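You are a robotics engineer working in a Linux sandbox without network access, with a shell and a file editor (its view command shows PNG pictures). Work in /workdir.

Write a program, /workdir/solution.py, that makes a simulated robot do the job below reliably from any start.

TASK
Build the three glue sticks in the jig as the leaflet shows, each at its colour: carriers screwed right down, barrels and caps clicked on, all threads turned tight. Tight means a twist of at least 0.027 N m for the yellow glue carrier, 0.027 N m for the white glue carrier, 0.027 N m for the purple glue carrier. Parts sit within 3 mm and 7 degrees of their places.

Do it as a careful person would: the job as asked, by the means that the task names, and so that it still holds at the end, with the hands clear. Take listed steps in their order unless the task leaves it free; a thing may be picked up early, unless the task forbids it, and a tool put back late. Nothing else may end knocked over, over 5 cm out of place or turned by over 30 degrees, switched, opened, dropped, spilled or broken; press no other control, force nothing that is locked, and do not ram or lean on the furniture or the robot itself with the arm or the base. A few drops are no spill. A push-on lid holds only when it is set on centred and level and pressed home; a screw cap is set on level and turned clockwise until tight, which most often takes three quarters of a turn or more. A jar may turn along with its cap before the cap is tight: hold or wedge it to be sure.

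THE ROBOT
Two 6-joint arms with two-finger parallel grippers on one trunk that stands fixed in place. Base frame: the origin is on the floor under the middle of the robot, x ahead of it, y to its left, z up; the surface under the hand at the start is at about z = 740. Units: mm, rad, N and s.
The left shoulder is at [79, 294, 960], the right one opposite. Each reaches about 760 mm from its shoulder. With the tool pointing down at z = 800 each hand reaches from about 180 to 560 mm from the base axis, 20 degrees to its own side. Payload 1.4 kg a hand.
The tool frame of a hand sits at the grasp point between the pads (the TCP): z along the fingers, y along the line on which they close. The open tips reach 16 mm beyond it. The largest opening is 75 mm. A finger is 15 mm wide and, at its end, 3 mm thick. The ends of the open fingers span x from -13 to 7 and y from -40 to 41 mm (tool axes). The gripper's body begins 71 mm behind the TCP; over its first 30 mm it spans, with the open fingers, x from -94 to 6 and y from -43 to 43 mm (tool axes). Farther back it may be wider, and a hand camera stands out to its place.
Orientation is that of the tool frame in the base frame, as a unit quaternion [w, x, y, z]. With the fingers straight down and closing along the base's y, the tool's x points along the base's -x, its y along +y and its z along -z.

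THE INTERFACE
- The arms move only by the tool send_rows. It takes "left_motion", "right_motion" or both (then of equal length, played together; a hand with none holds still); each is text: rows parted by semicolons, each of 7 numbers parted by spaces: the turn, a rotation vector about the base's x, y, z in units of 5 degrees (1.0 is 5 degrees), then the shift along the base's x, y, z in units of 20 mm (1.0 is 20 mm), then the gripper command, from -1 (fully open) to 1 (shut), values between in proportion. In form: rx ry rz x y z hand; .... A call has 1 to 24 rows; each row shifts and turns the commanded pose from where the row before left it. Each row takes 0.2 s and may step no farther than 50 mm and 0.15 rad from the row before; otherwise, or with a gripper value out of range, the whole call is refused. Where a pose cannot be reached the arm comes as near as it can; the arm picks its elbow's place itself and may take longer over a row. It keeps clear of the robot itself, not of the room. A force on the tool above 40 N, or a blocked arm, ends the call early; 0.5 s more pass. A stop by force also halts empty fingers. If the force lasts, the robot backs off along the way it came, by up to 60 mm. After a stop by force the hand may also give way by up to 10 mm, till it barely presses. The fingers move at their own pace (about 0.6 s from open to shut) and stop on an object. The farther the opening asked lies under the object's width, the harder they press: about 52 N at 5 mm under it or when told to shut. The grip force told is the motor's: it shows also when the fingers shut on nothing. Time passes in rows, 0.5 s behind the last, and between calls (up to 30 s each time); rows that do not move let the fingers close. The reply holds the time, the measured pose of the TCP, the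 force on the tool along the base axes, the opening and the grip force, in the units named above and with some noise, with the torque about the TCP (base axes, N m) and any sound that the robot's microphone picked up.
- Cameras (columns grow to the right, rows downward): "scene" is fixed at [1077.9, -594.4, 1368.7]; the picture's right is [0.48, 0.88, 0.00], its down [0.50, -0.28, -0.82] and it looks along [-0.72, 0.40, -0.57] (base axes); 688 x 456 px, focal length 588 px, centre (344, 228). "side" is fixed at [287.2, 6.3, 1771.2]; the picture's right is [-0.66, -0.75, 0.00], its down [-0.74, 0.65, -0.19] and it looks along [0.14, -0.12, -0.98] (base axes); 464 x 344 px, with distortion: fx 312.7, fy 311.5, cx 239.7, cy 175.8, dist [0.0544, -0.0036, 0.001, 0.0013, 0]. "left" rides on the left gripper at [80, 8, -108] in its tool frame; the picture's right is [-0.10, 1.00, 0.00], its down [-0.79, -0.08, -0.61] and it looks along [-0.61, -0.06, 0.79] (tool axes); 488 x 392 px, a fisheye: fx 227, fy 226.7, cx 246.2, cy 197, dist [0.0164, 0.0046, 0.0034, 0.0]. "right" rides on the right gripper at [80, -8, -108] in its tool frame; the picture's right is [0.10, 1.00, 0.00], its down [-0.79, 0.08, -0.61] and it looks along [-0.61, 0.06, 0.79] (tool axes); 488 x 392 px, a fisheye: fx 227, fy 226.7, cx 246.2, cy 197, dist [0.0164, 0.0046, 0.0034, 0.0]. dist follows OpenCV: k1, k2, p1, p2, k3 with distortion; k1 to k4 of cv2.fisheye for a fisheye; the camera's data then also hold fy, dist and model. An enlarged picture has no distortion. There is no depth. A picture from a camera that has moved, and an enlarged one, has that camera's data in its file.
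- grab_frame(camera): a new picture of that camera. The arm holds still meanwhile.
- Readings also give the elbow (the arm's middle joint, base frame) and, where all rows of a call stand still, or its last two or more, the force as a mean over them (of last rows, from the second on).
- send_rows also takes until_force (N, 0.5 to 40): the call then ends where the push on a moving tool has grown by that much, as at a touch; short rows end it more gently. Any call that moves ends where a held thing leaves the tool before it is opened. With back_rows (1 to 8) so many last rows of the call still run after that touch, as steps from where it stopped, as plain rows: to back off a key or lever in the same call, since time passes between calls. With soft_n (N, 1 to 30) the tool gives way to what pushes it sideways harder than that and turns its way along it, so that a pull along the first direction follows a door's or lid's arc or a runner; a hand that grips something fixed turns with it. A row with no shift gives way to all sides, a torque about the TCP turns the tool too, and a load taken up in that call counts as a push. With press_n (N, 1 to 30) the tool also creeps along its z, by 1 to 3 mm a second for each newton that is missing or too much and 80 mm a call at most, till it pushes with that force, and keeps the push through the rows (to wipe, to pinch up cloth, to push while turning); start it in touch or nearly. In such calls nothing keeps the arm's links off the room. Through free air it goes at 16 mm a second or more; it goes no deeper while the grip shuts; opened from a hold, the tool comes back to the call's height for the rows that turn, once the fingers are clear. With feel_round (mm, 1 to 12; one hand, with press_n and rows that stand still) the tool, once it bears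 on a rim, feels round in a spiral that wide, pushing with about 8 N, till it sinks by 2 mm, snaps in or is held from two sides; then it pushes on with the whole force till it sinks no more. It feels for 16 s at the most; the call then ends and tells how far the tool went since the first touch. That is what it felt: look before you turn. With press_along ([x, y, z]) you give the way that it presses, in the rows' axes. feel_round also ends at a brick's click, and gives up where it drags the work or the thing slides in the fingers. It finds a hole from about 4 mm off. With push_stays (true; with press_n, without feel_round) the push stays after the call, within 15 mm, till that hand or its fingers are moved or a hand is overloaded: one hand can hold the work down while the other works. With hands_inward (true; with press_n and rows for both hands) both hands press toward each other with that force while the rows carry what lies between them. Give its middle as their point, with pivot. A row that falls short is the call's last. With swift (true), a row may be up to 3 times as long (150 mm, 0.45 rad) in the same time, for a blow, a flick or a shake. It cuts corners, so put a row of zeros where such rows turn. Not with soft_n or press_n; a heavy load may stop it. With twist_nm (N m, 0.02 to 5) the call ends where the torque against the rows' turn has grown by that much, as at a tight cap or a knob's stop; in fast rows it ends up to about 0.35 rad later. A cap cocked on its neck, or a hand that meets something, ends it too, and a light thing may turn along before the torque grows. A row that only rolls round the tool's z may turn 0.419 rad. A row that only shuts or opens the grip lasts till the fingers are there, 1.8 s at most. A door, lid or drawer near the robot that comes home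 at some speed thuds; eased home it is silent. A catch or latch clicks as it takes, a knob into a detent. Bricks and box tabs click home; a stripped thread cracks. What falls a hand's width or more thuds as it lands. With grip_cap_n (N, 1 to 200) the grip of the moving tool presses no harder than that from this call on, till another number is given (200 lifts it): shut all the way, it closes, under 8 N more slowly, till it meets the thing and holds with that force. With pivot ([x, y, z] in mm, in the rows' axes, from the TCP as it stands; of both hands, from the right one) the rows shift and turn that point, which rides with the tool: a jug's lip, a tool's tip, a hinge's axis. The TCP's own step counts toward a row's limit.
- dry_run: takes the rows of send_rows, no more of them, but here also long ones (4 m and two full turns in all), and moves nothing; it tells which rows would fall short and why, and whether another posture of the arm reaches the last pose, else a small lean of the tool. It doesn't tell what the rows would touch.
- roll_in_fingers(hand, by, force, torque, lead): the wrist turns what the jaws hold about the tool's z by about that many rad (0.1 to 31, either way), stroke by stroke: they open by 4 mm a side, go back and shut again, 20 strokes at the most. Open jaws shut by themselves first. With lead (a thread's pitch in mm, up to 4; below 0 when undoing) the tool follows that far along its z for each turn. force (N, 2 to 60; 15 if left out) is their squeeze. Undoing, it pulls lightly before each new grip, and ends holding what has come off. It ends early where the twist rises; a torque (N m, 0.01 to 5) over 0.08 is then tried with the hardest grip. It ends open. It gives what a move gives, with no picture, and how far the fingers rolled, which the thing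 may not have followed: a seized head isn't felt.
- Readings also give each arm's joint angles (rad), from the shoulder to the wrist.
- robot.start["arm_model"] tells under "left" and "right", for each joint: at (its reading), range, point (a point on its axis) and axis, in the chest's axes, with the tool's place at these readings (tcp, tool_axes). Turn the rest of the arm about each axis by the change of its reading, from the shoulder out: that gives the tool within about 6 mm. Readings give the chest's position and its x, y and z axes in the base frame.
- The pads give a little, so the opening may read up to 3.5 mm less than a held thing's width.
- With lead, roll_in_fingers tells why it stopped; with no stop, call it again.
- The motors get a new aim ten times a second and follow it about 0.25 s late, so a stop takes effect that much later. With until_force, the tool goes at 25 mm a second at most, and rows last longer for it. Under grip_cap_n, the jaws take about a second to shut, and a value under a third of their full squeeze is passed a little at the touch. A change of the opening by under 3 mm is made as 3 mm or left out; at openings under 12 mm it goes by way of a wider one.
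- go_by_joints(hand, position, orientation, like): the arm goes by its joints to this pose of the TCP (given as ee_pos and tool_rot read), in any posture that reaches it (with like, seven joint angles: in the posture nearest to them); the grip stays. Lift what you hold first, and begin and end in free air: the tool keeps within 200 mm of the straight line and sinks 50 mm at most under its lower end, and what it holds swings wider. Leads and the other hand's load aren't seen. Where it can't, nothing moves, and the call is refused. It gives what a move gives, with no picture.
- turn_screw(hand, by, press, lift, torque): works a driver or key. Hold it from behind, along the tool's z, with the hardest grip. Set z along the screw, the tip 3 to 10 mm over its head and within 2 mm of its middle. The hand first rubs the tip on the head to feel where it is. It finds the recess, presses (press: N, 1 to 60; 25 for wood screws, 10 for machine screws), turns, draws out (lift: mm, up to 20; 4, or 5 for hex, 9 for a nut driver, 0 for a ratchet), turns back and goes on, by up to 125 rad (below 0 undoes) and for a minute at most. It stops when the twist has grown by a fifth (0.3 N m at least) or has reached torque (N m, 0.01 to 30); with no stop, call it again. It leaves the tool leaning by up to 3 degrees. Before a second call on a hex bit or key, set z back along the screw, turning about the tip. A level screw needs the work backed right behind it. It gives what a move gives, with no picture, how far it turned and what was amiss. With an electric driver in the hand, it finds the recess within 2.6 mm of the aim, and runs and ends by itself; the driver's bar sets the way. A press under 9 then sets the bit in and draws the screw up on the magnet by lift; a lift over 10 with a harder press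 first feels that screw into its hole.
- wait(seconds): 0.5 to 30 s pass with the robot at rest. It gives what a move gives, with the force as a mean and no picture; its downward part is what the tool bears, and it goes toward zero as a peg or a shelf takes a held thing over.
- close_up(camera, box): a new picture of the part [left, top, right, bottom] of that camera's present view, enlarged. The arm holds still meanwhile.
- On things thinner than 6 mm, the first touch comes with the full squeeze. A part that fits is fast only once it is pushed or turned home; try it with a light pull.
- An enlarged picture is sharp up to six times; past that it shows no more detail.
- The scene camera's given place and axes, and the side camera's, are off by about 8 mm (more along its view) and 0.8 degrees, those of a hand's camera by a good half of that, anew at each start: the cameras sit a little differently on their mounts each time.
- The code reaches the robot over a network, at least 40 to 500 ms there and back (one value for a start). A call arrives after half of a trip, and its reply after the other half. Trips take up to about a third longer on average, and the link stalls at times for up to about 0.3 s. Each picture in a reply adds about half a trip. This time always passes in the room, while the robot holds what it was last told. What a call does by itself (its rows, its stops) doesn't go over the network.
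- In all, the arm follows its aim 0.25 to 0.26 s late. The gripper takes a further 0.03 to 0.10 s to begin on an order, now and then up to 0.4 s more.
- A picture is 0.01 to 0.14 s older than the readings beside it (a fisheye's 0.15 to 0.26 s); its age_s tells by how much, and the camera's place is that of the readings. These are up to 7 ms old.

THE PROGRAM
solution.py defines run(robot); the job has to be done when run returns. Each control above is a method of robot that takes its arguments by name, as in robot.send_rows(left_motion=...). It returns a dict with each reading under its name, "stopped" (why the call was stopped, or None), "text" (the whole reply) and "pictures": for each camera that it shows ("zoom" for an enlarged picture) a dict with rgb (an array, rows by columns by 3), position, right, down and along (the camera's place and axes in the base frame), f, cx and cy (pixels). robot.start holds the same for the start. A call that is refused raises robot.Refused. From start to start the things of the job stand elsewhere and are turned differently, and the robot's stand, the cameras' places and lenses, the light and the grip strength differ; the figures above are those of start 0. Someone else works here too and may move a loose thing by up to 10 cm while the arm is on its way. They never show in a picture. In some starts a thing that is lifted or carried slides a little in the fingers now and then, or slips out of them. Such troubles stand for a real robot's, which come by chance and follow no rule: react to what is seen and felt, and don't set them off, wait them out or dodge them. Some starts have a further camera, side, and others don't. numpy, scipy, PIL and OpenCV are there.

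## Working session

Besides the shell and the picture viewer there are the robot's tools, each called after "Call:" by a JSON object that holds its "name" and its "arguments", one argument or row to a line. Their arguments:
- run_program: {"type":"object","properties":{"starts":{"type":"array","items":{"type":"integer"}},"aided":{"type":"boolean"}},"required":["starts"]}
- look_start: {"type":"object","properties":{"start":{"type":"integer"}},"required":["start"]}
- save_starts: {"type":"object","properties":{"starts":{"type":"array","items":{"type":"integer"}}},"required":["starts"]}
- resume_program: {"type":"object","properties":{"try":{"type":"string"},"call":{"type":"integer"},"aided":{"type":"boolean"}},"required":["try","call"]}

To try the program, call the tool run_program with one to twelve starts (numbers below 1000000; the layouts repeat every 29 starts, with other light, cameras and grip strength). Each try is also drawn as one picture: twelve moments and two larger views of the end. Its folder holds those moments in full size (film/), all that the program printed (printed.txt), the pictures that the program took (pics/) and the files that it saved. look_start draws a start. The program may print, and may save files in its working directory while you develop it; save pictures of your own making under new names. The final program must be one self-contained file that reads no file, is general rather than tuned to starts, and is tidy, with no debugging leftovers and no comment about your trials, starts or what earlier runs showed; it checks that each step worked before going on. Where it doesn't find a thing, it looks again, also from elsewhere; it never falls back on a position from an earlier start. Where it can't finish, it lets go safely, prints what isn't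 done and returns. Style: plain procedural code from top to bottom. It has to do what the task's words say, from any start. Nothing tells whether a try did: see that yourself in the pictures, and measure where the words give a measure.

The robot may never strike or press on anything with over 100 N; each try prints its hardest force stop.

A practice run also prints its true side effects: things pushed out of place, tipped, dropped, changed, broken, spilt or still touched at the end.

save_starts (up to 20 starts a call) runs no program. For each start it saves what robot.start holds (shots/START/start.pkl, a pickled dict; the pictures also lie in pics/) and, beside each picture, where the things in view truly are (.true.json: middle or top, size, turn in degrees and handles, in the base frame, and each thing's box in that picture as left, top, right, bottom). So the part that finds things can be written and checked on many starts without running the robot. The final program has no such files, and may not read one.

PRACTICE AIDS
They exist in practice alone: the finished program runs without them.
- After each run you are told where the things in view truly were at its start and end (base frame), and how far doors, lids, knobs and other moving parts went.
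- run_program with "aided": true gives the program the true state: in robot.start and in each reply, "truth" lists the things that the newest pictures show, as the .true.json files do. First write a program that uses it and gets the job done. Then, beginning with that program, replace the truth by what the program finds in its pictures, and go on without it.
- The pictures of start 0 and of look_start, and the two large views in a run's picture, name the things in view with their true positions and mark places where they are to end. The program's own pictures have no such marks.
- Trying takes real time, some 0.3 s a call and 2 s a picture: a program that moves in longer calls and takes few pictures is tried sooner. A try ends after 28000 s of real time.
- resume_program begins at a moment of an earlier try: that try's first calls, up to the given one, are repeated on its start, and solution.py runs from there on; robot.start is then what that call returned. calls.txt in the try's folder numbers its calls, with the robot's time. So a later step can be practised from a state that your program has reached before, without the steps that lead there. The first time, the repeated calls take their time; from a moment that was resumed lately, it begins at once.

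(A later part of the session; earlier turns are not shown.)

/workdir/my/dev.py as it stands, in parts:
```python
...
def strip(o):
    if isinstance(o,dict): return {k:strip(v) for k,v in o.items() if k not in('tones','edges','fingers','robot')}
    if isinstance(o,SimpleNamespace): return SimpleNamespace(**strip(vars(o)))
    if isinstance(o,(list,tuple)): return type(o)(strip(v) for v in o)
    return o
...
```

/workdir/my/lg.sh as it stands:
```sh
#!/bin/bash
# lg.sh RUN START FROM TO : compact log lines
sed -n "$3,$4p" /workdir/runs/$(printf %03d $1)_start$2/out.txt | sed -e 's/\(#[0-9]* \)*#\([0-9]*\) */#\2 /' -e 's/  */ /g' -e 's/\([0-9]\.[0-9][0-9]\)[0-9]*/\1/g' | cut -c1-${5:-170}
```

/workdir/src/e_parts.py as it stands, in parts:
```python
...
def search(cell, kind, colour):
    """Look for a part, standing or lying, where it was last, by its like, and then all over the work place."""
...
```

Call:
{"name": "run_program", "arguments": {
  "starts": [0,1,2,3,4,5,7,8]
}}

```text
start 0: the program ran to its end; ended at 1840 s after 1133 calls; force stops 0; side effects: none; picture: runs/041_start0/film.png
truly, at the start (base frame, mm): yellow twist knob middle [476.0, 78.0, 774.0], turned -111.0 degrees; yellow glue core middle [523.0, -21.0, 778.0], turned -111.0 degrees; white twist knob middle [449.0, 8.0, 774.0], turned -111.0 degrees; white glue core middle [578.0, 118.0, 778.0], turned -111.0 degrees; purple twist knob middle [503.0, 147.0, 774.0], turned -111.0 degrees; purple glue core middle [550.0, 49.0, 778.0], turned -111.0 degrees; yellow glue carrier middle [374.0, 37.0, 750.0], turned -111.0 degrees; yellow stick barrel middle [500.0, -552.0, 786.0], turned -103.0 degrees; yellow sample cap middle [371.0, -599.0, 758.0], turned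 -103.0 degrees; white glue carrier middle [401.0, 107.0, 750.0], turned -111.0 degrees; white stick barrel middle [516.0, -479.0, 786.0], turned -103.0 degrees; white sample cap middle [404.0, -453.0, 758.0], turned -103.0 degrees; purple glue carrier middle [429.0, 177.0, 750.0], turned -111.0 degrees; purple stick barrel middle [483.0, -625.0, 786.0], turned -103.0 degrees; purple sample cap middle [388.0, -526.0, 758.0], turned -103.0 degrees; kitting tray middle [476.0, 78.0, 745.0], turned -111.0 degrees
truly, at the end (base frame, mm): yellow twist knob middle [470.0, -120.0, 782.0], turned -150.0 degrees; yellow glue core middle [470.0, -121.0, 818.0], turned -120.0 degrees; white twist knob middle [470.0, -200.0, 783.0], turned -153.0 degrees; white glue core middle [470.0, -200.0, 818.0], turned -150.0 degrees; purple twist knob middle [470.0, -280.0, 782.0], turned -150.0 degrees; purple glue core middle [470.0, -281.0, 818.0], turned -168.0 degrees; yellow glue carrier middle [470.0, -120.0, 778.0], turned 45.0 degrees; yellow stick barrel middle [470.0, -120.0, 808.0], turned -49.0 degrees; yellow sample cap middle [470.0, -120.0, 850.0], turned -35.0 degrees; white glue carrier middle [470.0, -200.0, 778.0], turned 34.0 degrees; white stick barrel middle [470.0, -200.0, 808.0], turned -67.0 degrees; white sample cap middle [470.0, -200.0, 851.0], turned -64.0 degrees; purple glue carrier middle [470.0, -280.0, 778.0], turned 16.0 degrees; purple stick barrel middle [470.0, -280.0, 808.0], turned -62.0 degrees; purple sample cap middle [470.0, -280.0, 851.0], turned -65.0 degrees; kitting tray middle [441.0, -538.0, 745.0], turned -103.0 degrees

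start 1: the program ran to its end; ended at 4498 s after 2814 calls; force stops 0; side effects: none; picture: runs/041_start1/film.png
truly, at the start (base frame, mm): yellow twist knob middle [522.0, 172.0, 774.0], turned -110.0 degrees; yellow glue core middle [571.0, 74.0, 778.0], turned -110.0 degrees; white twist knob middle [496.0, 102.0, 774.0], turned -110.0 degrees; white glue core middle [624.0, 215.0, 778.0], turned -110.0 degrees; purple twist knob middle [549.0, 243.0, 774.0], turned -110.0 degrees; purple glue core middle [597.0, 144.0, 778.0], turned -110.0 degrees; yellow glue carrier middle [421.0, 130.0, 750.0], turned -110.0 degrees; yellow stick barrel middle [539.0, -377.0, 786.0], turned -96.0 degrees; yellow sample cap middle [417.0, -439.0, 758.0], turned -96.0 degrees; white glue carrier middle [448.0, 200.0, 750.0], turned -110.0 degrees; white stick barrel middle [547.0, -302.0, 786.0], turned -96.0 degrees; white sample cap middle [433.0, -290.0, 758.0], turned -96.0 degrees; purple glue carrier middle [474.0, 271.0, 750.0], turned -110.0 degrees; purple stick barrel middle [531.0, -452.0, 786.0], turned -96.0 degrees; purple sample cap middle [425.0, -364.0, 758.0], turned -96.0 degrees; kitting tray middle [480.0, -370.0, 745.0], turned -96.0 degrees
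truly, at the end (base frame, mm): yellow twist knob middle [520.0, -20.0, 783.0], turned -91.0 degrees; yellow glue core middle [520.0, -20.0, 818.0], turned -135.0 degrees; white twist knob middle [520.0, -100.0, 783.0], turned -152.0 degrees; white glue core middle [520.0, -100.0, 818.0], turned -163.0 degrees; purple twist knob middle [520.0, -180.0, 782.0], turned -150.0 degrees; purple glue core middle [521.0, -180.0, 818.0], turned -147.0 degrees; yellow glue carrier middle [520.0, -20.0, 778.0], turned 49.0 degrees; yellow stick barrel middle [520.0, -20.0, 808.0], turned -56.0 degrees; yellow sample cap middle [520.0, -20.0, 851.0], turned -41.0 degrees; white glue carrier middle [520.0, -100.0, 778.0], turned 14.0 degrees; white stick barrel middle [623.0, -191.0, 756.0], turned -93.0 degrees; white sample cap middle [433.0, -290.0, 758.0], turned -96.0 degrees; purple glue carrier middle [520.0, -180.0, 778.0], turned 8.0 degrees; purple stick barrel middle [520.0, -180.0, 808.0], turned -63.0 degrees; purple sample cap middle [447.0, -428.0, 758.0], turned -7.0 degrees; kitting tray middle [480.0, -370.0, 745.0], turned -96.0 degrees

start 2: the program ran to its end; ended at 2489 s after 1300 calls; force stops 0; side effects: wj yellow cap on the floor; picture: runs/041_start2/film.png
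truly, at the start (base frame, mm): yellow twist knob middle [391.0, 172.0, 774.0], turned -66.0 degrees; yellow glue core middle [495.0, 137.0, 778.0], turned -66.0 degrees; white twist knob middle [423.0, 104.0, 774.0], turned -66.0 degrees; white glue core middle [433.0, 273.0, 778.0], turned -66.0 degrees; purple twist knob middle [360.0, 240.0, 774.0], turned -66.0 degrees; purple glue core middle [464.0, 205.0, 778.0], turned -66.0 degrees; yellow glue carrier middle [350.0, 70.0, 750.0], turned -66.0 degrees; yellow stick barrel middle [460.0, -398.0, 786.0], turned -102.0 degrees; yellow sample cap middle [331.0, -447.0, 758.0], turned -102.0 degrees; white glue carrier middle [319.0, 139.0, 750.0], turned -66.0 degrees; white stick barrel middle [476.0, -324.0, 786.0], turned -102.0 degrees; white sample cap middle [363.0, -300.0, 758.0], turned -102.0 degrees; purple glue carrier middle [288.0, 207.0, 750.0], turned -66.0 degrees; purple stick barrel middle [444.0, -471.0, 786.0], turned -102.0 degrees; purple sample cap middle [347.0, -373.0, 758.0], turned -102.0 degrees; kitting tray middle [401.0, -385.0, 745.0], turned -102.0 degrees
truly, at the end (base frame, mm): yellow twist knob middle [420.0, -20.0, 783.0], turned -92.0 degrees; yellow glue core middle [420.0, -20.0, 818.0], turned -104.0 degrees; white twist knob middle [420.0, -100.0, 782.0], turned -90.0 degrees; white glue core middle [420.0, -100.0, 818.0], turned -105.0 degrees; purple twist knob middle [420.0, -180.0, 783.0], turned 150.0 degrees; purple glue core middle [420.0, -180.0, 818.0], turned -133.0 degrees; yellow glue carrier middle [420.0, -20.0, 778.0], turned 98.0 degrees; yellow stick barrel middle [420.0, -20.0, 808.0], turned -49.0 degrees; yellow sample cap middle [316.0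, -170.0, 14.0], turned 105.0 degrees; white glue carrier middle [420.0, -100.0, 778.0], turned 87.0 degrees; white stick barrel middle [420.0, -100.0, 808.0], turned -69.0 degrees; white sample cap middle [420.0, -100.0, 851.0], turned -71.0 degrees; purple glue carrier middle [420.0, -180.0, 778.0], turned 65.0 degrees; purple stick barrel middle [420.0, -180.0, 808.0], turned -59.0 degrees; purple sample cap middle [420.0, -180.0, 851.0], turned -68.0 degrees; kitting tray middle [401.0, -385.0, 745.0], turned -102.0 degrees

start 3: the program ran to its end; ended at 2763 s after 1704 calls; force stops 0; side effects: none; picture: runs/041_start3/film.png
truly, at the start (base frame, mm): yellow twist knob middle [465.0, 26.0, 774.0], turned -74.0 degrees; yellow glue core middle [562.0, -24.0, 778.0], turned -74.0 degrees; white twist knob middle [485.0, -46.0, 774.0], turned -74.0 degrees; white glue core middle [521.0, 121.0, 778.0], turned -74.0 degrees; purple twist knob middle [444.0, 98.0, 774.0], turned -74.0 degrees; purple glue core middle [541.0, 49.0, 778.0], turned -74.0 degrees; yellow glue carrier middle [409.0, -68.0, 750.0], turned -74.0 degrees; yellow stick barrel middle [521.0, -604.0, 786.0], turned -107.0 degrees; yellow sample cap middle [389.0, -643.0, 758.0], turned -107.0 degrees; white glue carrier middle [388.0, 4.0, 750.0], turned -74.0 degrees; white stick barrel middle [542.0, -533.0, 786.0], turned -107.0 degrees; white sample cap middle [432.0, -499.0, 758.0], turned -107.0 degrees; purple glue carrier middle [367.0, 76.0, 750.0], turned -74.0 degrees; purple stick barrel middle [499.0, -676.0, 786.0], turned -107.0 degrees; purple sample cap middle [411.0, -571.0, 758.0], turned -107.0 degrees; kitting tray middle [465.0,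 26.0, 745.0], turned -74.0 degrees
truly, at the end (base frame, mm): yellow twist knob middle [520.0, -220.0, 783.0], turned -90.0 degrees; yellow glue core middle [520.0, -219.0, 818.0], turned -91.0 degrees; white twist knob middle [520.0, -300.0, 783.0], turned -90.0 degrees; white glue core middle [519.0, -300.0, 818.0], turned -136.0 degrees; purple twist knob middle [520.0, -380.0, 782.0], turned -150.0 degrees; purple glue core middle [521.0, -381.0, 818.0], turned -117.0 degrees; yellow glue carrier middle [520.0, -220.0, 778.0], turned 82.0 degrees; yellow stick barrel middle [520.0, -220.0, 808.0], turned -25.0 degrees; yellow sample cap middle [520.0, -220.0, 851.0], turned -49.0 degrees; white glue carrier middle [520.0, -300.0, 778.0], turned 74.0 degrees; white stick barrel middle [520.0, -300.0, 808.0], turned -81.0 degrees; white sample cap middle [520.0, -300.0, 851.0], turned -78.0 degrees; purple glue carrier middle [520.0, -380.0, 778.0], turned 44.0 degrees; purple stick barrel middle [520.0, -380.0, 808.0], turned -74.0 degrees; purple sample cap middle [498.0, -444.0, 759.0], turned -75.0 degrees; kitting tray middle [464.0, -587.0, 745.0], turned -107.0 degrees

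start 4: the program ran to its end; ended at 3228 s after 1784 calls; force stops 108, the hardest at 58 N; side effects: none; picture: runs/041_start4/film.png
truly, at the start (base frame, mm): yellow twist knob middle [381.0, 183.0, 774.0], turned -65.0 degrees; yellow glue core middle [486.0, 150.0, 778.0], turned -65.0 degrees; white twist knob middle [413.0, 116.0, 774.0], turned -65.0 degrees; white glue core middle [422.0, 285.0, 778.0], turned -65.0 degrees; purple twist knob middle [349.0, 251.0, 774.0], turned -65.0 degrees; purple glue core middle [454.0, 218.0, 778.0], turned -65.0 degrees; yellow glue carrier middle [341.0, 82.0, 750.0], turned -65.0 degrees; yellow stick barrel middle [456.0, -467.0, 786.0], turned -89.0 degrees; yellow sample cap middle [343.0, -544.0, 758.0], turned -89.0 degrees; white glue carrier middle [309.0, 149.0, 750.0], turned -65.0 degrees; white stick barrel middle [454.0, -392.0, 786.0], turned -89.0 degrees; white sample cap middle [339.0, -394.0, 758.0], turned -89.0 degrees; purple glue carrier middle [277.0, 217.0, 750.0], turned -65.0 degrees; purple stick barrel middle [458.0, -541.0, 786.0], turned -89.0 degrees; purple sample cap middle [341.0, -469.0, 758.0], turned -89.0 degrees; kitting tray middle [396.0, -468.0, 745.0], turned -89.0 degrees
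truly, at the end (base frame, mm): yellow twist knob middle [350.0, -39.0, 750.0], turned 113.0 degrees; yellow glue core middle [496.0, 168.0, 778.0], turned -64.0 degrees; white twist knob middle [276.0, -122.0, 749.0], turned 111.0 degrees; white glue core middle [431.0, 303.0, 778.0], turned -64.0 degrees; purple twist knob middle [420.0, -230.0, 783.0], turned -92.0 degrees; purple glue core middle [420.0, -230.0, 818.0], turned -122.0 degrees; yellow glue carrier middle [352.0, 99.0, 750.0], turned -64.0 degrees; yellow stick barrel middle [456.0, -467.0, 786.0], turned -89.0 degrees; yellow sample cap middle [343.0, -544.0, 758.0], turned -89.0 degrees; white glue carrier middle [319.0, 166.0, 750.0], turned -64.0 degrees; white stick barrel middle [454.0, -392.0, 786.0], turned -89.0 degrees; white sample cap middle [339.0, -394.0, 758.0], turned -89.0 degrees; purple glue carrier middle [420.0, -230.0, 778.0], turned 8.0 degrees; purple stick barrel middle [420.0, -230.0, 808.0], turned -46.0 degrees; purple sample cap middle [420.0, -230.0, 851.0], turned -46.0 degrees; kitting tray middle [396.0, -468.0, 745.0], turned -89.0 degrees

start 5: the program ran to its end; ended at 5089 s after 2866 calls; force stops 1, the hardest at 41 N; side effects: none; picture: runs/041_start5/film.png
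truly, at the start (base frame, mm): yellow twist knob middle [397.0, 190.0, 774.0], turned -60.0 degrees; yellow glue core middle [503.0, 165.0, 778.0], turned -60.0 degrees; white twist knob middle [434.0, 125.0, 774.0], turned -60.0 degrees; white glue core middle [428.0, 295.0, 778.0], turned -60.0 degrees; purple twist knob middle [359.0, 255.0, 774.0], turned -60.0 degrees; purple glue core middle [466.0, 230.0, 778.0], turned -60.0 degrees; yellow glue carrier middle [365.0, 85.0, 750.0], turned -60.0 degrees; yellow stick barrel middle [434.0, -438.0, 786.0], turned -111.0 degrees; yellow sample cap middle [300.0, -466.0, 758.0], turned -111.0 degrees; white glue carrier middle [327.0, 150.0, 750.0], turned -60.0 degrees; white stick barrel middle [462.0, -368.0, 786.0], turned -111.0 degrees; white sample cap middle [354.0, -326.0, 758.0], turned -111.0 degrees; purple glue carrier middle [290.0, 215.0, 750.0], turned -60.0 degrees; purple stick barrel middle [407.0, -508.0, 786.0], turned -111.0 degrees; purple sample cap middle [327.0, -396.0, 758.0], turned -111.0 degrees; kitting tray middle [378.0, -416.0, 745.0], turned -111.0 degrees
truly, at the end (base frame, mm): yellow twist knob middle [421.0, -70.0, 782.0], turned -90.0 degrees; yellow glue core middle [421.0, -70.0, 818.0], turned -102.0 degrees; white twist knob middle [491.0, -179.0, 753.0], turned 156.0 degrees; white glue core middle [507.0, -146.0, 752.0], turned 153.0 degrees; purple twist knob middle [420.0, -230.0, 782.0], turned -150.0 degrees; purple glue core middle [419.0, -230.0, 818.0], turned -133.0 degrees; yellow glue carrier middle [421.0, -70.0, 778.0], turned 101.0 degrees; yellow stick barrel middle [421.0, -70.0, 808.0], turned -58.0 degrees; yellow sample cap middle [250.0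, -473.0, 758.0], turned 95.0 degrees; white glue carrier middle [489.0, -183.0, 753.0], turned -24.0 degrees; white stick barrel middle [324.0, -98.0, 756.0], turned 37.0 degrees; white sample cap middle [354.0, -327.0, 758.0], turned -112.0 degrees; purple glue carrier middle [420.0, -230.0, 778.0], turned 64.0 degrees; purple stick barrel middle [420.0, -230.0, 808.0], turned -53.0 degrees; purple sample cap middle [420.0, -230.0, 850.0], turned -81.0 degrees; kitting tray middle [378.0, -416.0, 745.0], turned -111.0 degrees

start 7: the program ran to its end; ended at 2213 s after 1133 calls; force stops 0; side effects: none; picture: runs/041_start7/film.png
truly, at the start (base frame, mm): yellow twist knob middle [491.0, 112.0, 774.0], turned -100.0 degrees; yellow glue core middle [557.0, 25.0, 778.0], turned -100.0 degrees; white twist knob middle [479.0, 38.0, 774.0], turned -100.0 degrees; white glue core middle [583.0, 173.0, 778.0], turned -100.0 degrees; purple twist knob middle [504.0, 186.0, 774.0], turned -100.0 degrees; purple glue core middle [570.0, 99.0, 778.0], turned -100.0 degrees; yellow glue carrier middle [400.0, 52.0, 750.0], turned -100.0 degrees; yellow stick barrel middle [589.0, -517.0, 786.0], turned -122.0 degrees; yellow sample cap middle [452.0, -519.0, 758.0], turned -122.0 degrees; white glue carrier middle [412.0, 126.0, 750.0], turned -100.0 degrees; white stick barrel middle [629.0, -453.0, 786.0], turned -122.0 degrees; white sample cap middle [532.0, -392.0, 758.0], turned -122.0 degrees; purple glue carrier middle [425.0, 200.0, 750.0], turned -100.0 degrees; purple stick barrel middle [549.0, -580.0, 786.0], turned -122.0 degrees; purple sample cap middle [492.0, -456.0, 758.0], turned -122.0 degrees; kitting tray middle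 [491.0, 112.0, 745.0], turned -100.0 degrees
truly, at the end (base frame, mm): yellow twist knob middle [570.0, -120.0, 783.0], turned -151.0 degrees; yellow glue core middle [570.0, -120.0, 818.0], turned -136.0 degrees; white twist knob middle [366.0, -8.0, 750.0], turned -103.0 degrees; white glue core middle [617.0, 172.0, 778.0], turned -105.0 degrees; purple twist knob middle [569.0, -280.0, 783.0], turned -150.0 degrees; purple glue core middle [570.0, -280.0, 818.0], turned -161.0 degrees; yellow glue carrier middle [570.0, -120.0, 778.0], turned 33.0 degrees; yellow stick barrel middle [657.0, -216.0, 756.0], turned 30.0 degrees; yellow sample cap middle [452.0, -519.0, 758.0], turned -122.0 degrees; white glue carrier middle [443.0, 142.0, 750.0], turned -106.0 degrees; white stick barrel middle [629.0, -453.0, 786.0], turned -122.0 degrees; white sample cap middle [532.0, -392.0, 758.0], turned -122.0 degrees; purple glue carrier middle [569.0, -280.0, 778.0], turned 10.0 degrees; purple stick barrel middle [569.0, -280.0, 808.0], turned -89.0 degrees; purple sample cap middle [569.0, -280.0, 851.0], turned -99.0 degrees; kitting tray middle [538.0, -485.0, 745.0], turned -122.0 degrees

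start 8: the program ran to its end; ended at 2599 s after 1398 calls; force stops 0; side effects: none; picture: runs/041_start8/film.png
truly, at the start (base frame, mm): yellow twist knob middle [493.0, 174.0, 774.0], turned -81.0 degrees; yellow glue core middle [583.0, 112.0, 778.0], turned -81.0 degrees; white twist knob middle [504.0, 100.0, 774.0], turned -81.0 degrees; white glue core middle [561.0, 260.0, 778.0], turned -81.0 degrees; purple twist knob middle [482.0, 248.0, 774.0], turned -81.0 degrees; purple glue core middle [572.0, 186.0, 778.0], turned -81.0 degrees; yellow glue carrier middle [425.0, 88.0, 750.0], turned -81.0 degrees; yellow stick barrel middle [539.0, -386.0, 786.0], turned -95.0 degrees; yellow sample cap middle [418.0, -452.0, 758.0], turned -95.0 degrees; white glue carrier middle [414.0, 162.0, 750.0], turned -81.0 degrees; white stick barrel middle [545.0, -312.0, 786.0], turned -95.0 degrees; white sample cap middle [431.0, -302.0, 758.0], turned -95.0 degrees; purple glue carrier middle [402.0, 236.0, 750.0], turned -81.0 degrees; purple stick barrel middle [533.0, -461.0, 786.0], turned -95.0 degrees; purple sample cap middle [424.0, -377.0, 758.0], turned -95.0 degrees; kitting tray middle [479.0, -381.0, 745.0], turned -95.0 degrees
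truly, at the end (base frame, mm): yellow twist knob middle [570.0, -20.0, 782.0], turned -148.0 degrees; yellow glue core middle [570.0, -21.0, 818.0], turned 122.0 degrees; white twist knob middle [570.0, -100.0, 783.0], turned -90.0 degrees; white glue core middle [571.0, -100.0, 818.0], turned -126.0 degrees; purple twist knob middle [570.0, -180.0, 783.0], turned -150.0 degrees; purple glue core middle [569.0, -180.0, 818.0], turned -127.0 degrees; yellow glue carrier middle [570.0, -20.0, 778.0], turned 82.0 degrees; yellow stick barrel middle [570.0, -20.0, 808.0], turned -52.0 degrees; yellow sample cap middle [570.0, -20.0, 850.0], turned -41.0 degrees; white glue carrier middle [570.0, -100.0, 778.0], turned 68.0 degrees; white stick barrel middle [570.0, -100.0, 808.0], turned -72.0 degrees; white sample cap middle [411.0, -264.0, 762.0], turned -68.0 degrees; purple glue carrier middle [570.0, -180.0, 778.0], turned 57.0 degrees; purple stick barrel middle [570.0, -180.0, 808.0], turned -63.0 degrees; purple sample cap middle [569.0, -180.0, 851.0], turned -82.0 degrees; kitting tray middle [479.0, -380.0, 745.0], turned -95.0 degrees
```

```bash
cd /workdir && for s in 0 1 2 3 4 5 7 8; do echo "=== $s"; grep -n -E "^DROPS|^!!|^== plan|^INSTALLED|^Not done|Error" runs/041_start$s/out.txt | python3 -c "
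import sys,re
L=[l.rstrip() for l in sys.stdin]
keys=eval(L[0].split('DROPS',1)[1])
out=[];cur=None
for l in L[1:]:
    n,t=l.split(':',1)
    if t.startswith('== plan'):
        w=t.split(); cur=(w[2],w[3]); a=re.search(r'\[(.*?)\]',t)[1].split()
        if cur in keys: out.append('\n L%s %s %s'%(n,*cur) if not out or last!=cur else ''); out.append('%s(%d,%d)'%(w[4][0],float(a[0]),float(a[3]))); last=cur
    elif t.startswith('INSTALLED'):
        w=t.split()
        if (w[1],w[2]) in keys or w[3]!='True': out.append('I:'+w[3][0]+w[4][:4])
    elif t.startswith('!!'): out.append(t.split()[1]+('@'+re.sub(r'\s+',',',re.sub(r'\.\d*','',re.search(r'\[\s*(.*?)\]',t)[1]).strip()) if 'DROPPED' in t else ''))
    else: out.append('\n '+t)
print(' '.join(out)[:1500])
"; done
```

```text
=== 0
=== 1

 L267 core yellow l(30,30) DROPPED@540,64,899 lost  l(25,25)  r(25,25) I:T31.6 
 L381 barrel white r(20,20) DROPPED@522,-189,919 lost no 
 L418 cap purple r(15,15) DROPPED@495,-205,906 lost  r(15,15) put  r(15,15) put  r(15,15) put  r(15,15) put  r(15,15) put no  r(15,15) put  r(15,15) put  r(15,15) put  r(15,15) put  r(15,15) put 
 Not done on the white stick: barrel, cap. 
 Not done on the purple stick: cap.
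=== 2

 L58 knob purple l(15,15) DROPPED@335,127,877 lost  r(15,15) I:T0.18 not 
 L289 core white l(15,15) DROPPED@381,149,923 lost  r(25,25) I:T31.5 
 L511 cap yellow r(15,15) DROPPED@382,-163,916 lost 
 Not done on the yellow stick: cap.
=== 3

 L175 carrier white r(15,15) DROPPED@438,-138,871 lost  r(15,15) I:T19.4 
 L377 barrel yellow r(20,20) DROPPED@500,-555,917 lost  r(35,35)  r(-35,55)  r(15,15) I:T14.1 
 L484 cap purple r(15,15) DROPPED@469,-447,916 lost  r(15,15) put  r(15,15)  r(15,15) gone  r(15,15) gone  r(15,15) gone  r(15,15) gone  r(15,15) gone  r(15,15) gone  r(15,15) gone  r(15,15) gone  r(15,15) gone  r(15,15) gone  r(15,15) gone  r(15,15) gone  r(15,15) gone  r(15,15) gone  r(15,15) gone 
 Not done on the purple stick: cap.
=== 4

 L26 knob white r(20,20) DROPPED@416,-78,879 lost  r(45,-45) gone  r(45,-45) gone  r(45,-45) gone  r(45,-45) gone  r(45,-45) gone  r(45,-45) gone  r(45,-45) gone put put gone not not not not not gone not 
 L548 carrier purple r(30,30) DROPPED@302,171,874 lost  r(25,25) I:T19.7 
 L692 knob white l(-38,46) not  l(-38,46) not  l(-38,46) not  l(-38,46) not  l(-38,46) not  l(-38,46) not  l(-38,46) not  l(-38,46) not gone gone not gone gone gone gone not 
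 Not done on the yellow stick: knob, carrier, core, barrel, cap. 
 Not done on the white stick: knob, carrier, core, barrel, cap.
=== 5

 L278 core purple l(15,15) DROPPED@443,186,925 lost  l(15,15)  r(15,15) I:T31.0 
 L367 barrel white r(15,15) DROPPED@438,-273,918 lost no 
 L435 cap yellow r(15,15) DROPPED@335,-344,917 lost  r(15,15) put  r(15,15) put  r(15,15) put  r(15,15) put  r(15,15) put 
 L884 barrel white r(15,15)  r(-35,55) not  r(-35,55) not  r(-35,55) not  r(-35,55) not  r(-35,55) not  r(-35,55) not  r(-35,55) not 
 L1001 cap yellow r(15,15) put  r(15,15) put  r(15,15) put  r(15,15) put  r(15,15) put 
 Not done on the yellow stick: cap. 
 Not done on the white stick: barrel, cap.
=== 7

 L26 knob white r(20,20) DROPPED@536,-118,878 lost  r(45,-45) not  r(45,-45) not  r(45,-45) not  r(45,-45) not  r(45,-45) not  r(45,-45) not  r(45,-45) not 
 L274 core purple l(25,25) DROPPED@513,88,923 lost  l(15,15)  r(20,20) I:T31.2 
 L335 barrel yellow r(30,30) DROPPED@574,-255,918 lost no 
 L382 knob white r(45,-45) not  r(45,-45) not  r(45,-45) not  r(45,-45) not  r(45,-45) not  r(45,-45) not  r(45,-45) not  r(45,-45) not no 
 Not done on the yellow stick: barrel, cap. 
 Not done on the white stick: knob, carrier, core, barrel, cap.
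=== 8

 L297 core yellow l(25,25) DROPPED@515,50,898 lost  r(45,-45)  r(35,35) I:T31.5 
 L455 barrel purple r(25,25) DROPPED@527,-421,922 lost  r(25,25) I:T14.0 
 L495 cap white r(25,25) DROPPED@451,-260,902 lost  r(45,-45)  r(25,25)  r(45,-45)  r(25,25) gone  r(25,25)  r(15,15) not  r(-38,46) no 
 Not done on the white stick: cap.Traceback (most recent call last):
  File "<string>", line 10, in <module>
    if cur in keys: out.append('\n L%s %s %s'%(n,*cur) if not out or last!=cur else ''); out.append('%s(%d,%d)'%(w[4][0],float(a[0]),float(a[3]))); last=cur
                                                                     ^^^^
NameError: name 'last' is not defined. Did you mean: 'list'?
```

```bash
cd /workdir && grep -n "stopped" runs/041_start4/out.txt | awk -F: '{print $1}' | tr '\n' ' '; echo; bash my/lg.sh 41 4 26 48 240;  grep -n "== plan" runs/041_start4/out.txt | head -24 | cut -c1-110
```

```text
78 81 83 86 88 91 93 95 102 105 107 109 111 113 115 117 119 121 126 128 130 132 134 136 138 140 142 144 146 148 150 155 157 159 161 163 165 167 169 171 173 175 177 179 184 186 188 190 192 194 196 198 200 202 204 206 208 213 216 218 220 222 224 226 228 230 232 234 236 238 243 246 249 251 254 257 259 261 263 265 267 269 271 276 279 282 284 287 289 291 294 296 298 300 302 304 310 334 337 339 354 364 379 393 420 430 436 437 
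== plan knob white right [20. 24.47 -0.56 20. ] [ 421.41 -154.62 752.47] t 82.8
#18 seen right [('core', 'yellow', 24, [491.0, 145.0, 743.0]), ('knob', 'white', 59, [420.0, 113.0, 745.0]), ('knob', 'yellow', 48, [388.0, 182.0, 745.0])]
#19 gauge knob [418.72 112.23 746.79] ax [-0.28 -0.34] yaw 24.4 0.78
#20 gauge knob [417.95 112.41 746.84] ax [-0.31 -0.46] yaw 24.6 0.85
gripped knob white held [ 3.1 0. 22.73] ax [-19.55 -0. ] yaw 0.1 y 0.60 opening 25.8
#21 lifted [ 5.8 0.07 23.71] ax [-19.77 -0.23] yaw 1.3 0.87
!! DROPPED ('knob', 'white') at [416.92 -78.16 879.38]
lifted [ 5.8 0.07 23.71] ax [-19.77 -0.23] yaw 1.3 False
!! lost knob white [ 419.41 -155.58 876.85] 0.0
#30 seen right [('knob', 'white', 17, [427.0, -67.0, 756.0, -92])]
== plan knob white right [ 45. 87.65 -71.12 -45. ] [419.85 112.7 744.78] t 115.6
#31 seen right []
!! gone ('knob', 'white')
#40 seen right [('carrier', 'yellow', 49, [345.0, 80.0, 742.0]), ('knob', 'white', 20, [426.0, -66.0, 755.0, -92])]
== plan knob white right [ 45. 88.48 -71.12 -45. ] [419.85 112.72 744.78] t 142.3
#41 seen right []
!! gone ('knob', 'white')
#50 seen right [('carrier', 'yellow', 49, [345.0, 80.0, 742.0]), ('knob', 'white', 20, [426.0, -66.0, 755.0, -92])]
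== plan knob white right [ 45. 88.36 -71.12 -45. ] [419.84 112.75 744.8 ] t 168.1
#51 seen right []
!! gone ('knob', 'white')
#60 seen right [('carrier', 'yellow', 49, [345.0, 80.0, 742.0]), ('knob', 'white', 22, [427.0, -66.0, 755.0, -92])]
== plan knob white right [ 45. 88.36 -71.12 -45. ] [419.83 112.76 744.8 ] t 193.7
26:== plan knob white right [20.   24.47 -0.56 20.  ] [ 421.41 -154.62  752.47] t 82.8
36:== plan knob white right [ 45.    87.65 -71.12 -45.  ] [419.85 112.7  744.78] t 115.6
40:== plan knob white right [ 45.    88.48 -71.12 -45.  ] [419.85 112.72 744.78] t 142.3
44:== plan knob white right [ 45.    88.36 -71.12 -45.  ] [419.84 112.75 744.8 ] t 168.1
48:== plan knob white right [ 45.    88.36 -71.12 -45.  ] [419.83 112.76 744.8 ] t 193.7
56:== plan knob white right [ 45.    85.87 -71.12 -45.  ] [419.87 112.67 744.79] t 301.0
60:== plan knob white right [ 45.    88.57 -71.12 -45.  ] [419.85 112.72 744.78] t 327.7
64:== plan knob white right [ 45.    88.37 -71.12 -45.  ] [419.84 112.74 744.79] t 356.0
68:== plan knob yellow right [30.   84.08 59.44 30.  ] [422.19 -74.63 752.47] t 378.6
312:== plan knob yellow left [ 15.   -37.39 -57.67  15.  ] [ 320.52 -111.49  741.22] t 727.2
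314:== plan knob yellow left [ 15.   -46.23 -57.67  15.  ] [ 320.52 -111.49  741.22] t 739.8
322:== plan knob yellow right [15.   62.51 59.39 15.  ] [420.93 -72.56 753.7 ] t 777.7
439:== plan knob yellow right [15.   59.4  59.36 15.  ] [418.52 -76.53 753.72] t 1018.5
443:== plan knob yellow left [  45.    245.87 -117.52  -45.  ] [419.85 112.69 744.78] t 1026.3
460:== plan knob yellow left [  45.    245.85 -117.52  -45.  ] [419.84 112.67 744.79] t 1108.7
469:== plan knob yellow left [  45.    245.01 -117.52  -45.  ] [419.85 112.69 744.78] t 1238.1
479:== plan knob yellow left [  45.    245.26 -117.52  -45.  ] [419.85 112.69 744.78] t 1368.3
494:== plan knob yellow left [  45.    287.27 -117.52  -45.  ] [419.84 112.67 744.79] t 1433.8
502:== plan knob yellow left [  45.    287.45 -117.52  -45.  ] [419.84 112.68 744.79] t 1482.7
506:== plan knob yellow left [  45.    287.29 -117.52  -45.  ] [419.83 112.67 744.79] t 1526.7
516:== plan knob purple left [ 15.   -34.55 -27.52  15.  ] [419.85 112.7  744.78] t 1567.0
524:== plan knob purple right [20.   32.45 -0.64 20.  ] [ 416.72 -236.52  753.34] t 1606.9
548:== plan carrier purple right [30.   66.56 10.06 30.  ] [ 420.08 -235.89  771.94] t 1665.6
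560:== plan carrier purple right [ 25.   108.31  10.06  25.  ] [ 420.08 -235.89  771.94] t 1735.3
```

```bash
cd /workdir && ls && wc -l src/*.py && cat mk.sh && cat src/a_head.py src/b_arm.py
```

```text
__pycache__
mk.sh
my
pics
runs
shots
solution.py
src
start0
  149 src/a_head.py
  203 src/b_arm.py
  244 src/c_vision.py
   98 src/d_jig.py
  149 src/e_parts.py
  271 src/f_grasp.py
  356 src/g_build.py
 1470 total
#!/bin/bash
# mk.sh: development build; mk.sh final: clean build; mk.sh NAME: development build with my/NAME.py
cd /workdir
if [ "$1" = final ]; then cat src/*.py | grep -v '  #dbg$' > solution.py
elif [ -z "$1" ]; then cat src/*.py my/dev.py > solution.py
else cat src/*.py my/dev.py my/$1.py > solution.py; fi
python3 -m py_compile solution.py
"""Build three glue sticks in the jig: knobs, carriers, cores, barrels, caps.

Lengths are in mm, angles in rad, forces in N. A pose is a pair (R, p) in the base frame.
"""
from itertools import product
from types import SimpleNamespace

import cv2
import numpy as np
from scipy.optimize import least_squares
from scipy.spatial.transform import Rotation

DEG = np.pi / 180
UP = np.array([0.0, 0.0, 1.0])
TABLE_Z = 740.0
TRAY_Z = 744.0
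VIEW_Z = 912.0
HEADROOM = 26.0
MIN_ELBOW = 0.65
EASY_ELBOW = 0.8
STEADY_ELBOW = 1.0
TILTS = np.array([15, 20, 25, 30, 35, 40, 45]) * DEG
JOINT_STIFFNESS = np.array([150, 360, 450, 11, 11, 10]) * 1000.0
COLOURS = ("yellow", "white", "purple")

# The jig, from the floor of its middle socket: x away from the labels, y along the row.
JIG_Z = 752.0
SOCKET_PITCH = 80.0
SOCKET_DEPTH = 5.5
SOCKET_FLATS = (13.85, 20.43)
LABEL = (-42.0, -27.0, 18.0)

# The parts in the leaflet's order, from the middle of their foot: outline as (radius, height),
# the rims that show, and the knob's hexagon as (half width across flats, height).
SHAPES = {
    "knob": dict(outline=[(13.0, 13.0), (13.0, 17.5), (11.4, 19.0), (2.6, 19.0), (2.6, 56.5), (1.2, 60.0)],
                 rims=[(11.4, 19.0), (1.2, 60.0)], hexagon=(13.5, 13.0)),
    "carrier": dict(outline=[(12.12, 0.0), (12.12, 11.75)], rims=[(12.12, 0.0), (12.12, 11.75), (4.0, 11.75)]),
    "core": dict(outline=[(12.25, 0.0), (12.25, 66.0), (10.45, 68.0)],
                 rims=[(4.2, 0.0), (12.25, 0.0), (12.25, 66.0), (10.45, 68.0)]),
    "barrel": dict(outline=[(15.73, 0.0), (15.73, 69.8), (14.28, 69.8), (14.28, 83.3)],
                   rims=[(15.73, 0.0), (15.73, 3.45), (15.73, 69.8), (14.28, 83.3), (13.1, 83.3)]),
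    "cap": dict(outline=[(16.6, 0.0), (16.6, 27.9), (15.6, 28.9)], rims=[(16.6, 0.0), (16.6, 27.9), (15.6, 28.9)]),
}
KINDS = tuple(SHAPES)

# How a part is held (fingertips over its foot, squeeze), and its foot's height over the socket's
# floor: where it meets what is built, the stages by which it slides down, and where it ends.
TIP = dict(knob=8.0, carrier=3.5, core=28.0, barrel=22.0, cap=9.0)
SQUEEZE = dict(knob=25, carrier=18, core=22, barrel=50, cap=35)
ENTRY = dict(knob=5.5, carrier=60.5, core=60.5, barrel=99.8, cap=97.4)
STAGES = dict(knob=[1.2], carrier=[54.0, 45.0], core=[52.0, 31.5], barrel=[93.0, 37.0, 27.0, 20.5], cap=[92.0, 85.8])
REST = dict(knob=0.4, carrier=19.7, core=31.8, barrel=14.0, cap=83.3)
THREAD_PITCH = 7.0
HARDEST_PUSH = 33.0

# Ways to move a lying part, in degrees: the hand's yaw from the part's bearing, its tilt as it takes it and
# as it lets go, and its best yaw there from the arm's heading. The last ones only lay the part handier.
RIGHTINGS = np.array([[0, -35, 55, 0], [180, 45, -45, 90], [0, -38, 46, 0], [180, 45, -37, 90],
                      [0, 15, 15, 90], [180, 15, 15, 90], [0, 35, 35, 90], [180, 35, 35, 90]]) * DEG

# A finger's outline as the hand's camera sees it, in tool axes with y counted outward from the pad.
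FINGER = np.array([[-45.55, 1.93, -28.5], [-17.97, 0.06, 2.04], [-5.32, 0.06, 16.0], [5.32, 0.05, 16.0],
                   [5.67, 2.69, 16.73], [5.9, 7.6, -11.45], [5.94, 21.35, -44.45]])


# ---------------------------------------------------------------- geometry

def turn(vector):
    return Rotation.from_rotvec(vector).as_matrix()


def turn_of(R):
    return Rotation.from_matrix(R).as_rotvec()


def unit(v):
    return v / (np.linalg.norm(v, axis=-1, keepdims=True) + 1e-12)


def compose(a, b):
    return a[0] @ b[0], a[0] @ b[1] + a[1]


def inverse(a):
    return a[0].T, -a[0].T @ a[1]


def shifted(pose, by):
    return pose[0], pose[1] + by


def raised_to(pose, z):
    return pose[0], np.r_[pose[1][:2], max(pose[1][2], z)]


def upright(point, yaw=0.0):
    return turn(yaw * UP), np.array(point, float)


def yaw_of(R):
    return np.arctan2(R[1, 0] - R[0, 1], R[0, 0] + R[1, 1])


def lean_of(R):
    return np.arctan2(np.hypot(R[0, 2], R[1, 2]), R[2, 2])


def aligned(R, axis=UP):
    """The orientation, turned by the shortest way till its z lies along the axis."""
    across = np.cross(R[:, 2], axis)
    return turn(unit(across) * np.arctan2(np.linalg.norm(across), R[:, 2] @ axis)) @ R


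def stands(pose):
    return lean_of(pose[0]) < 30 * DEG


def bearing_of(pose):
    """The heading from a lying part's foot to its top."""
    return np.arctan2(pose[0][1, 2], pose[0][0, 2])


def wrap(angle, period):
    return (angle + period / 2) % period - period / 2


def tool_axes(yaw, tilt):
    """Fingers pointing down, tilted forward by tilt, with forward at the heading yaw."""
    return turn(yaw * UP) @ turn([0, -tilt, 0]) @ np.diag([-1.0, 1.0, -1.0])


def height_of(kind):
    return SHAPES[kind]["outline"][-1][1]


def radius_of(kind):
    return SHAPES[kind].get("hexagon", SHAPES[kind]["outline"][0])[0]


def middle_of(kind, pose):
    return pose[1] + height_of(kind) / 2 * pose[0][:, 2]


def resting(kind, R, spot):
    """The pose of a part in this orientation that rests on a spot."""
    return R, spot - height_of(kind) / 2 * R[:, 2] * [1, 1, 0] + radius_of(kind) * np.sin(lean_of(R)) * UP


# ---------------------------------------------------------------- the arms

JOINTS = [0, 1, 3, 4, 5, 6]


def camera_pose(pic):
    axes = np.array([pic["right"], pic["down"], pic["along"]], float).T
    return Rotation.from_matrix(axes).as_matrix(), np.array(pic["position"], float)


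def make_arm(robot, side):
    start = robot.start
    model = {key: np.array(value, float) for key, value in start["arm_model"][side].items()}
    chest = np.array(start["chest axes"], float).T, np.array(start["chest position"], float)
    arm = SimpleNamespace(robot=robot, side=side, lens=start["pictures"][side], heard="", parked=False)
    arm.offsets, arm.frame = np.zeros(6), upright([0, 0, 0])
    arm.axes = unit(model["axis"][JOINTS]) @ chest[0].T
    arm.points = model["point"][JOINTS] @ chest[0].T + chest[1]
    arm.at, arm.limits = model["at"][JOINTS], model["range"][JOINTS]
    arm.tool_at = compose(chest, (Rotation.from_matrix(model["tool_axes"].T).as_matrix(), model["tcp"]))
    take_readings(arm, start)
    arm.mount_given = compose(inverse(arm.read), camera_pose(arm.lens))
    arm.mount = arm.mount_given
    arm.aim, arm.width = arm.read, arm.opening
    return arm


def take_readings(arm, reply):
    w, x, y, z = reply[arm.side + "_tool_rot"]
    arm.read = Rotation.from_quat([x, y, z, w]).as_matrix(), np.array(reply[arm.side + "_ee_pos"], float)
    arm.joints = np.array(reply[arm.side + "_joint angles"], float)[JOINTS]
    arm.force = np.array(reply[arm.side + "_ft_force"], float)
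    arm.opening = reply[arm.side + "_opening"]
    arm.heard += reply["text"].partition("heard:")[2]


def forward(arm, joints):
    """The tool's pose at these joint angles, and its slopes (shift, then turn) by each joint."""
    chain, axes, points = (np.eye(3), np.zeros(3)), [], []
    for axis, point, R in zip(arm.axes, arm.points, turn(arm.axes * (joints - arm.at)[:, None])):
        axes.append(chain[0] @ axis)
        points.append(chain[0] @ point + chain[1])
        chain = compose(chain, (R, point - R @ point))
    pose = compose(chain, arm.tool_at)
    return pose, np.c_[np.cross(axes, pose[1] - np.array(points)), axes].T


def solve_joints(arm, pose):
    """Joint angles for a pose of the tool, and whether they reach it."""
    joints, scale = arm.at.copy(), np.array([200, 200, 200, 1, 1, 1])
    for _ in range(40):
        (R, p), slopes = forward(arm, joints)
        miss, slopes = np.r_[pose[1] - p, turn_of(pose[0] @ R.T)] / scale, slopes / scale[:, None]
        if np.linalg.norm(miss) < 1e-3:
            return joints, True
        change = slopes.T @ np.linalg.solve(slopes @ slopes.T + 2e-3 * np.eye(6), miss)
        joints = np.clip(joints + change / max(1, abs(change).max() / 0.4), *arm.limits.T)
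    return joints, False


def correction(arm, joints, offsets):
    """The motion that takes the hand from where it is read to where it truly is."""
    return compose(forward(arm, joints + offsets)[0], inverse(forward(arm, joints)[0]))


def tool_pose(arm):
    return compose(arm.frame, compose(correction(arm, arm.joints, arm.offsets), arm.read))


def as_read(arm, pose):
    pose = compose(inverse(arm.frame), pose)
    joints = solve_joints(arm, pose)[0] - arm.offsets
    return compose(inverse(correction(arm, joints, arm.offsets)), pose)


def elbow_bend(arm, pose):
    """The elbow's bend at a pose; 0 if the arm misses it, its wrist is at a stop or its camera at the trunk."""
    eye = compose(pose, arm.mount)[1]
    if pose[1][0] < 190 or eye[0] < 200 and (eye[2] < 900 or distance(arm, eye) < 100):
        return 0.0
    joints, reached = solve_joints(arm, compose(inverse(arm.frame), pose))
    joints -= arm.offsets
    return joints[2] if reached and (abs(joints - arm.limits.T)[:, 3:] > 0.08).all() else 0.0


def reachable(arm, pose, bend=MIN_ELBOW):
    return elbow_bend(arm, pose) > bend


def drawn_in(arm, pose, bend=MIN_ELBOW):
    """The pose, drawn toward the arm's base as far as it takes to be reached."""
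    inward = unit(np.r_[(arm.points[0] - pose[1])[:2], 0])
    poses = (shifted(pose, by * inward) for by in range(0, 200, 10))
    return next((nearer for nearer in poses if reachable(arm, nearer, bend)), pose)


def heading(arm, point):
    return np.arctan2(*(point - arm.points[0])[1::-1])


def distance(arm, point):
    return np.hypot(*(point - arm.points[0])[:2])


def rows_between(a, b, step_mm, step_turn):
    spin, shift = turn_of(b[0] @ a[0].T), b[1] - a[1]
    count = int(max(1, np.ceil(np.linalg.norm(shift) / step_mm), np.ceil(np.linalg.norm(spin) / step_turn)))
    return [np.r_[spin / (5 * DEG), shift / 20] / count] * count


def send(arm, rows, **options):
    """Play rows at the present grip. Tells whether all of them ran."""
    grip = float(np.clip(1 - 2 * arm.width / 75, -1, 1))
    for first in range(0, len(rows), 24):
        part = rows[first:first + 24]
        text = "; ".join(" ".join("%.5f" % value for value in (*row, grip)) for row in part)
        try:
            reply = arm.robot.send_rows(**{arm.side + "_motion": text}, **options)
        except arm.robot.Refused:
            print("!! refused", text)  #dbg
            return False
        take_readings(arm, reply)
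        for row in part:
            arm.aim = turn(row[:3] * 5 * DEG) @ arm.aim[0], arm.aim[1] + row[3:] * 20
        if reply["stopped"] or "out of reach" in reply["text"]:
            arm.aim = arm.read
            return False
    return True


STILL = np.zeros(6)


def follow(arm, aims, step_mm, step_turn, rest=2):
    """Lead the arm's aim in straight lines through these aims, and let it rest."""
    rows = [row for a, b in zip([arm.aim] + aims, aims) for row in rows_between(a, b, step_mm, step_turn)]
    return send(arm, rows + [STILL] * rest)


def move(arm, *poses, step_mm=30.0):
    """Take the tool from where it stands through true poses."""
    arm.aim, arm.parked = arm.read, False
    return follow(arm, [as_read(arm, pose) for pose in poses], step_mm, 0.12)


def nudge(arm, by, step_mm=5.0):
    return send(arm, rows_between(upright([0, 0, 0]), upright(by), step_mm, 1) + [STILL] * 2)


def travel(arm, goal, z):
    """Go up to the height z, across, and down to the goal; a wide turn goes by way of the hand's straight posture."""
    here = tool_pose(arm)
    way = [raised_to(here, level) for level in np.arange(z, here[1][2], -28)[::-1]]
    if np.linalg.norm(turn_of(goal[0] @ here[0].T)) > 120 * DEG:
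        halfway = (here[1] + goal[1]) / 2
        way.append(raised_to((tool_axes(heading(arm, halfway), 15 * DEG), halfway), z))
    return move(arm, *(drawn_in(arm, pose, EASY_ELBOW) for pose in way + [raised_to(goal, z)]), goal)


def park(arm):
    """Swing the arm out to its own side, clear of the other one's work."""
    outward = np.sign(arm.points[0][1]) * 65 * DEG
    place = np.r_[arm.points[0][:2] + 300 * np.array([np.cos(outward), np.sin(outward)]), 1000]
    if not arm.parked:
        arm.parked = travel(arm, (tool_axes(outward, 15 * DEG), place), VIEW_Z)


def set_grip(arm, width, **options):
    arm.width = width
    send(arm, [STILL], **options)


# ---------------------------------------------------------------- the hand cameras

def placed(pic, pose):
    (right, down, along), position = pose[0].T, pose[1]
    return dict(pic, right=right, down=down, along=along, position=position)


def still_picture(arm, box=None):
    """A picture of the hand's camera, or of a box in its view, taken when the arm has come to rest."""
    for _ in range(5):
        before = arm.read[1]
        reply = arm.robot.close_up(camera=arm.side, box=box) if box else arm.robot.grab_frame(camera=arm.side)
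        pic = reply["pictures"]["zoom" if box else arm.side]
        arm.read = compose(camera_pose(pic), inverse(arm.mount_given))
        if np.linalg.norm(arm.read[1] - before) < 1.0:
            break
        print("moving", arm.read[1] - before)  #dbg
        send(arm, [STILL] * 2)
    tool = tool_pose(arm)
    return dict(placed(pic, compose(tool, arm.mount)), tool=tool, opening=arm.opening)


def close_picture(arm, point, radius):
    """An enlarged picture of the ball of this radius round a point."""
    lens = placed(arm.lens, compose(tool_pose(arm), arm.mount))
    size = np.array(lens["rgb"].shape[1::-1])
    half = np.clip(lens["f"] * np.arctan(radius / np.linalg.norm(point - lens["position"])), 42, 150)
    middle = np.clip(project(lens, point), half, size - half)
    return still_picture(arm, [int(value) for value in (*(middle - half), *(middle + half))])
```

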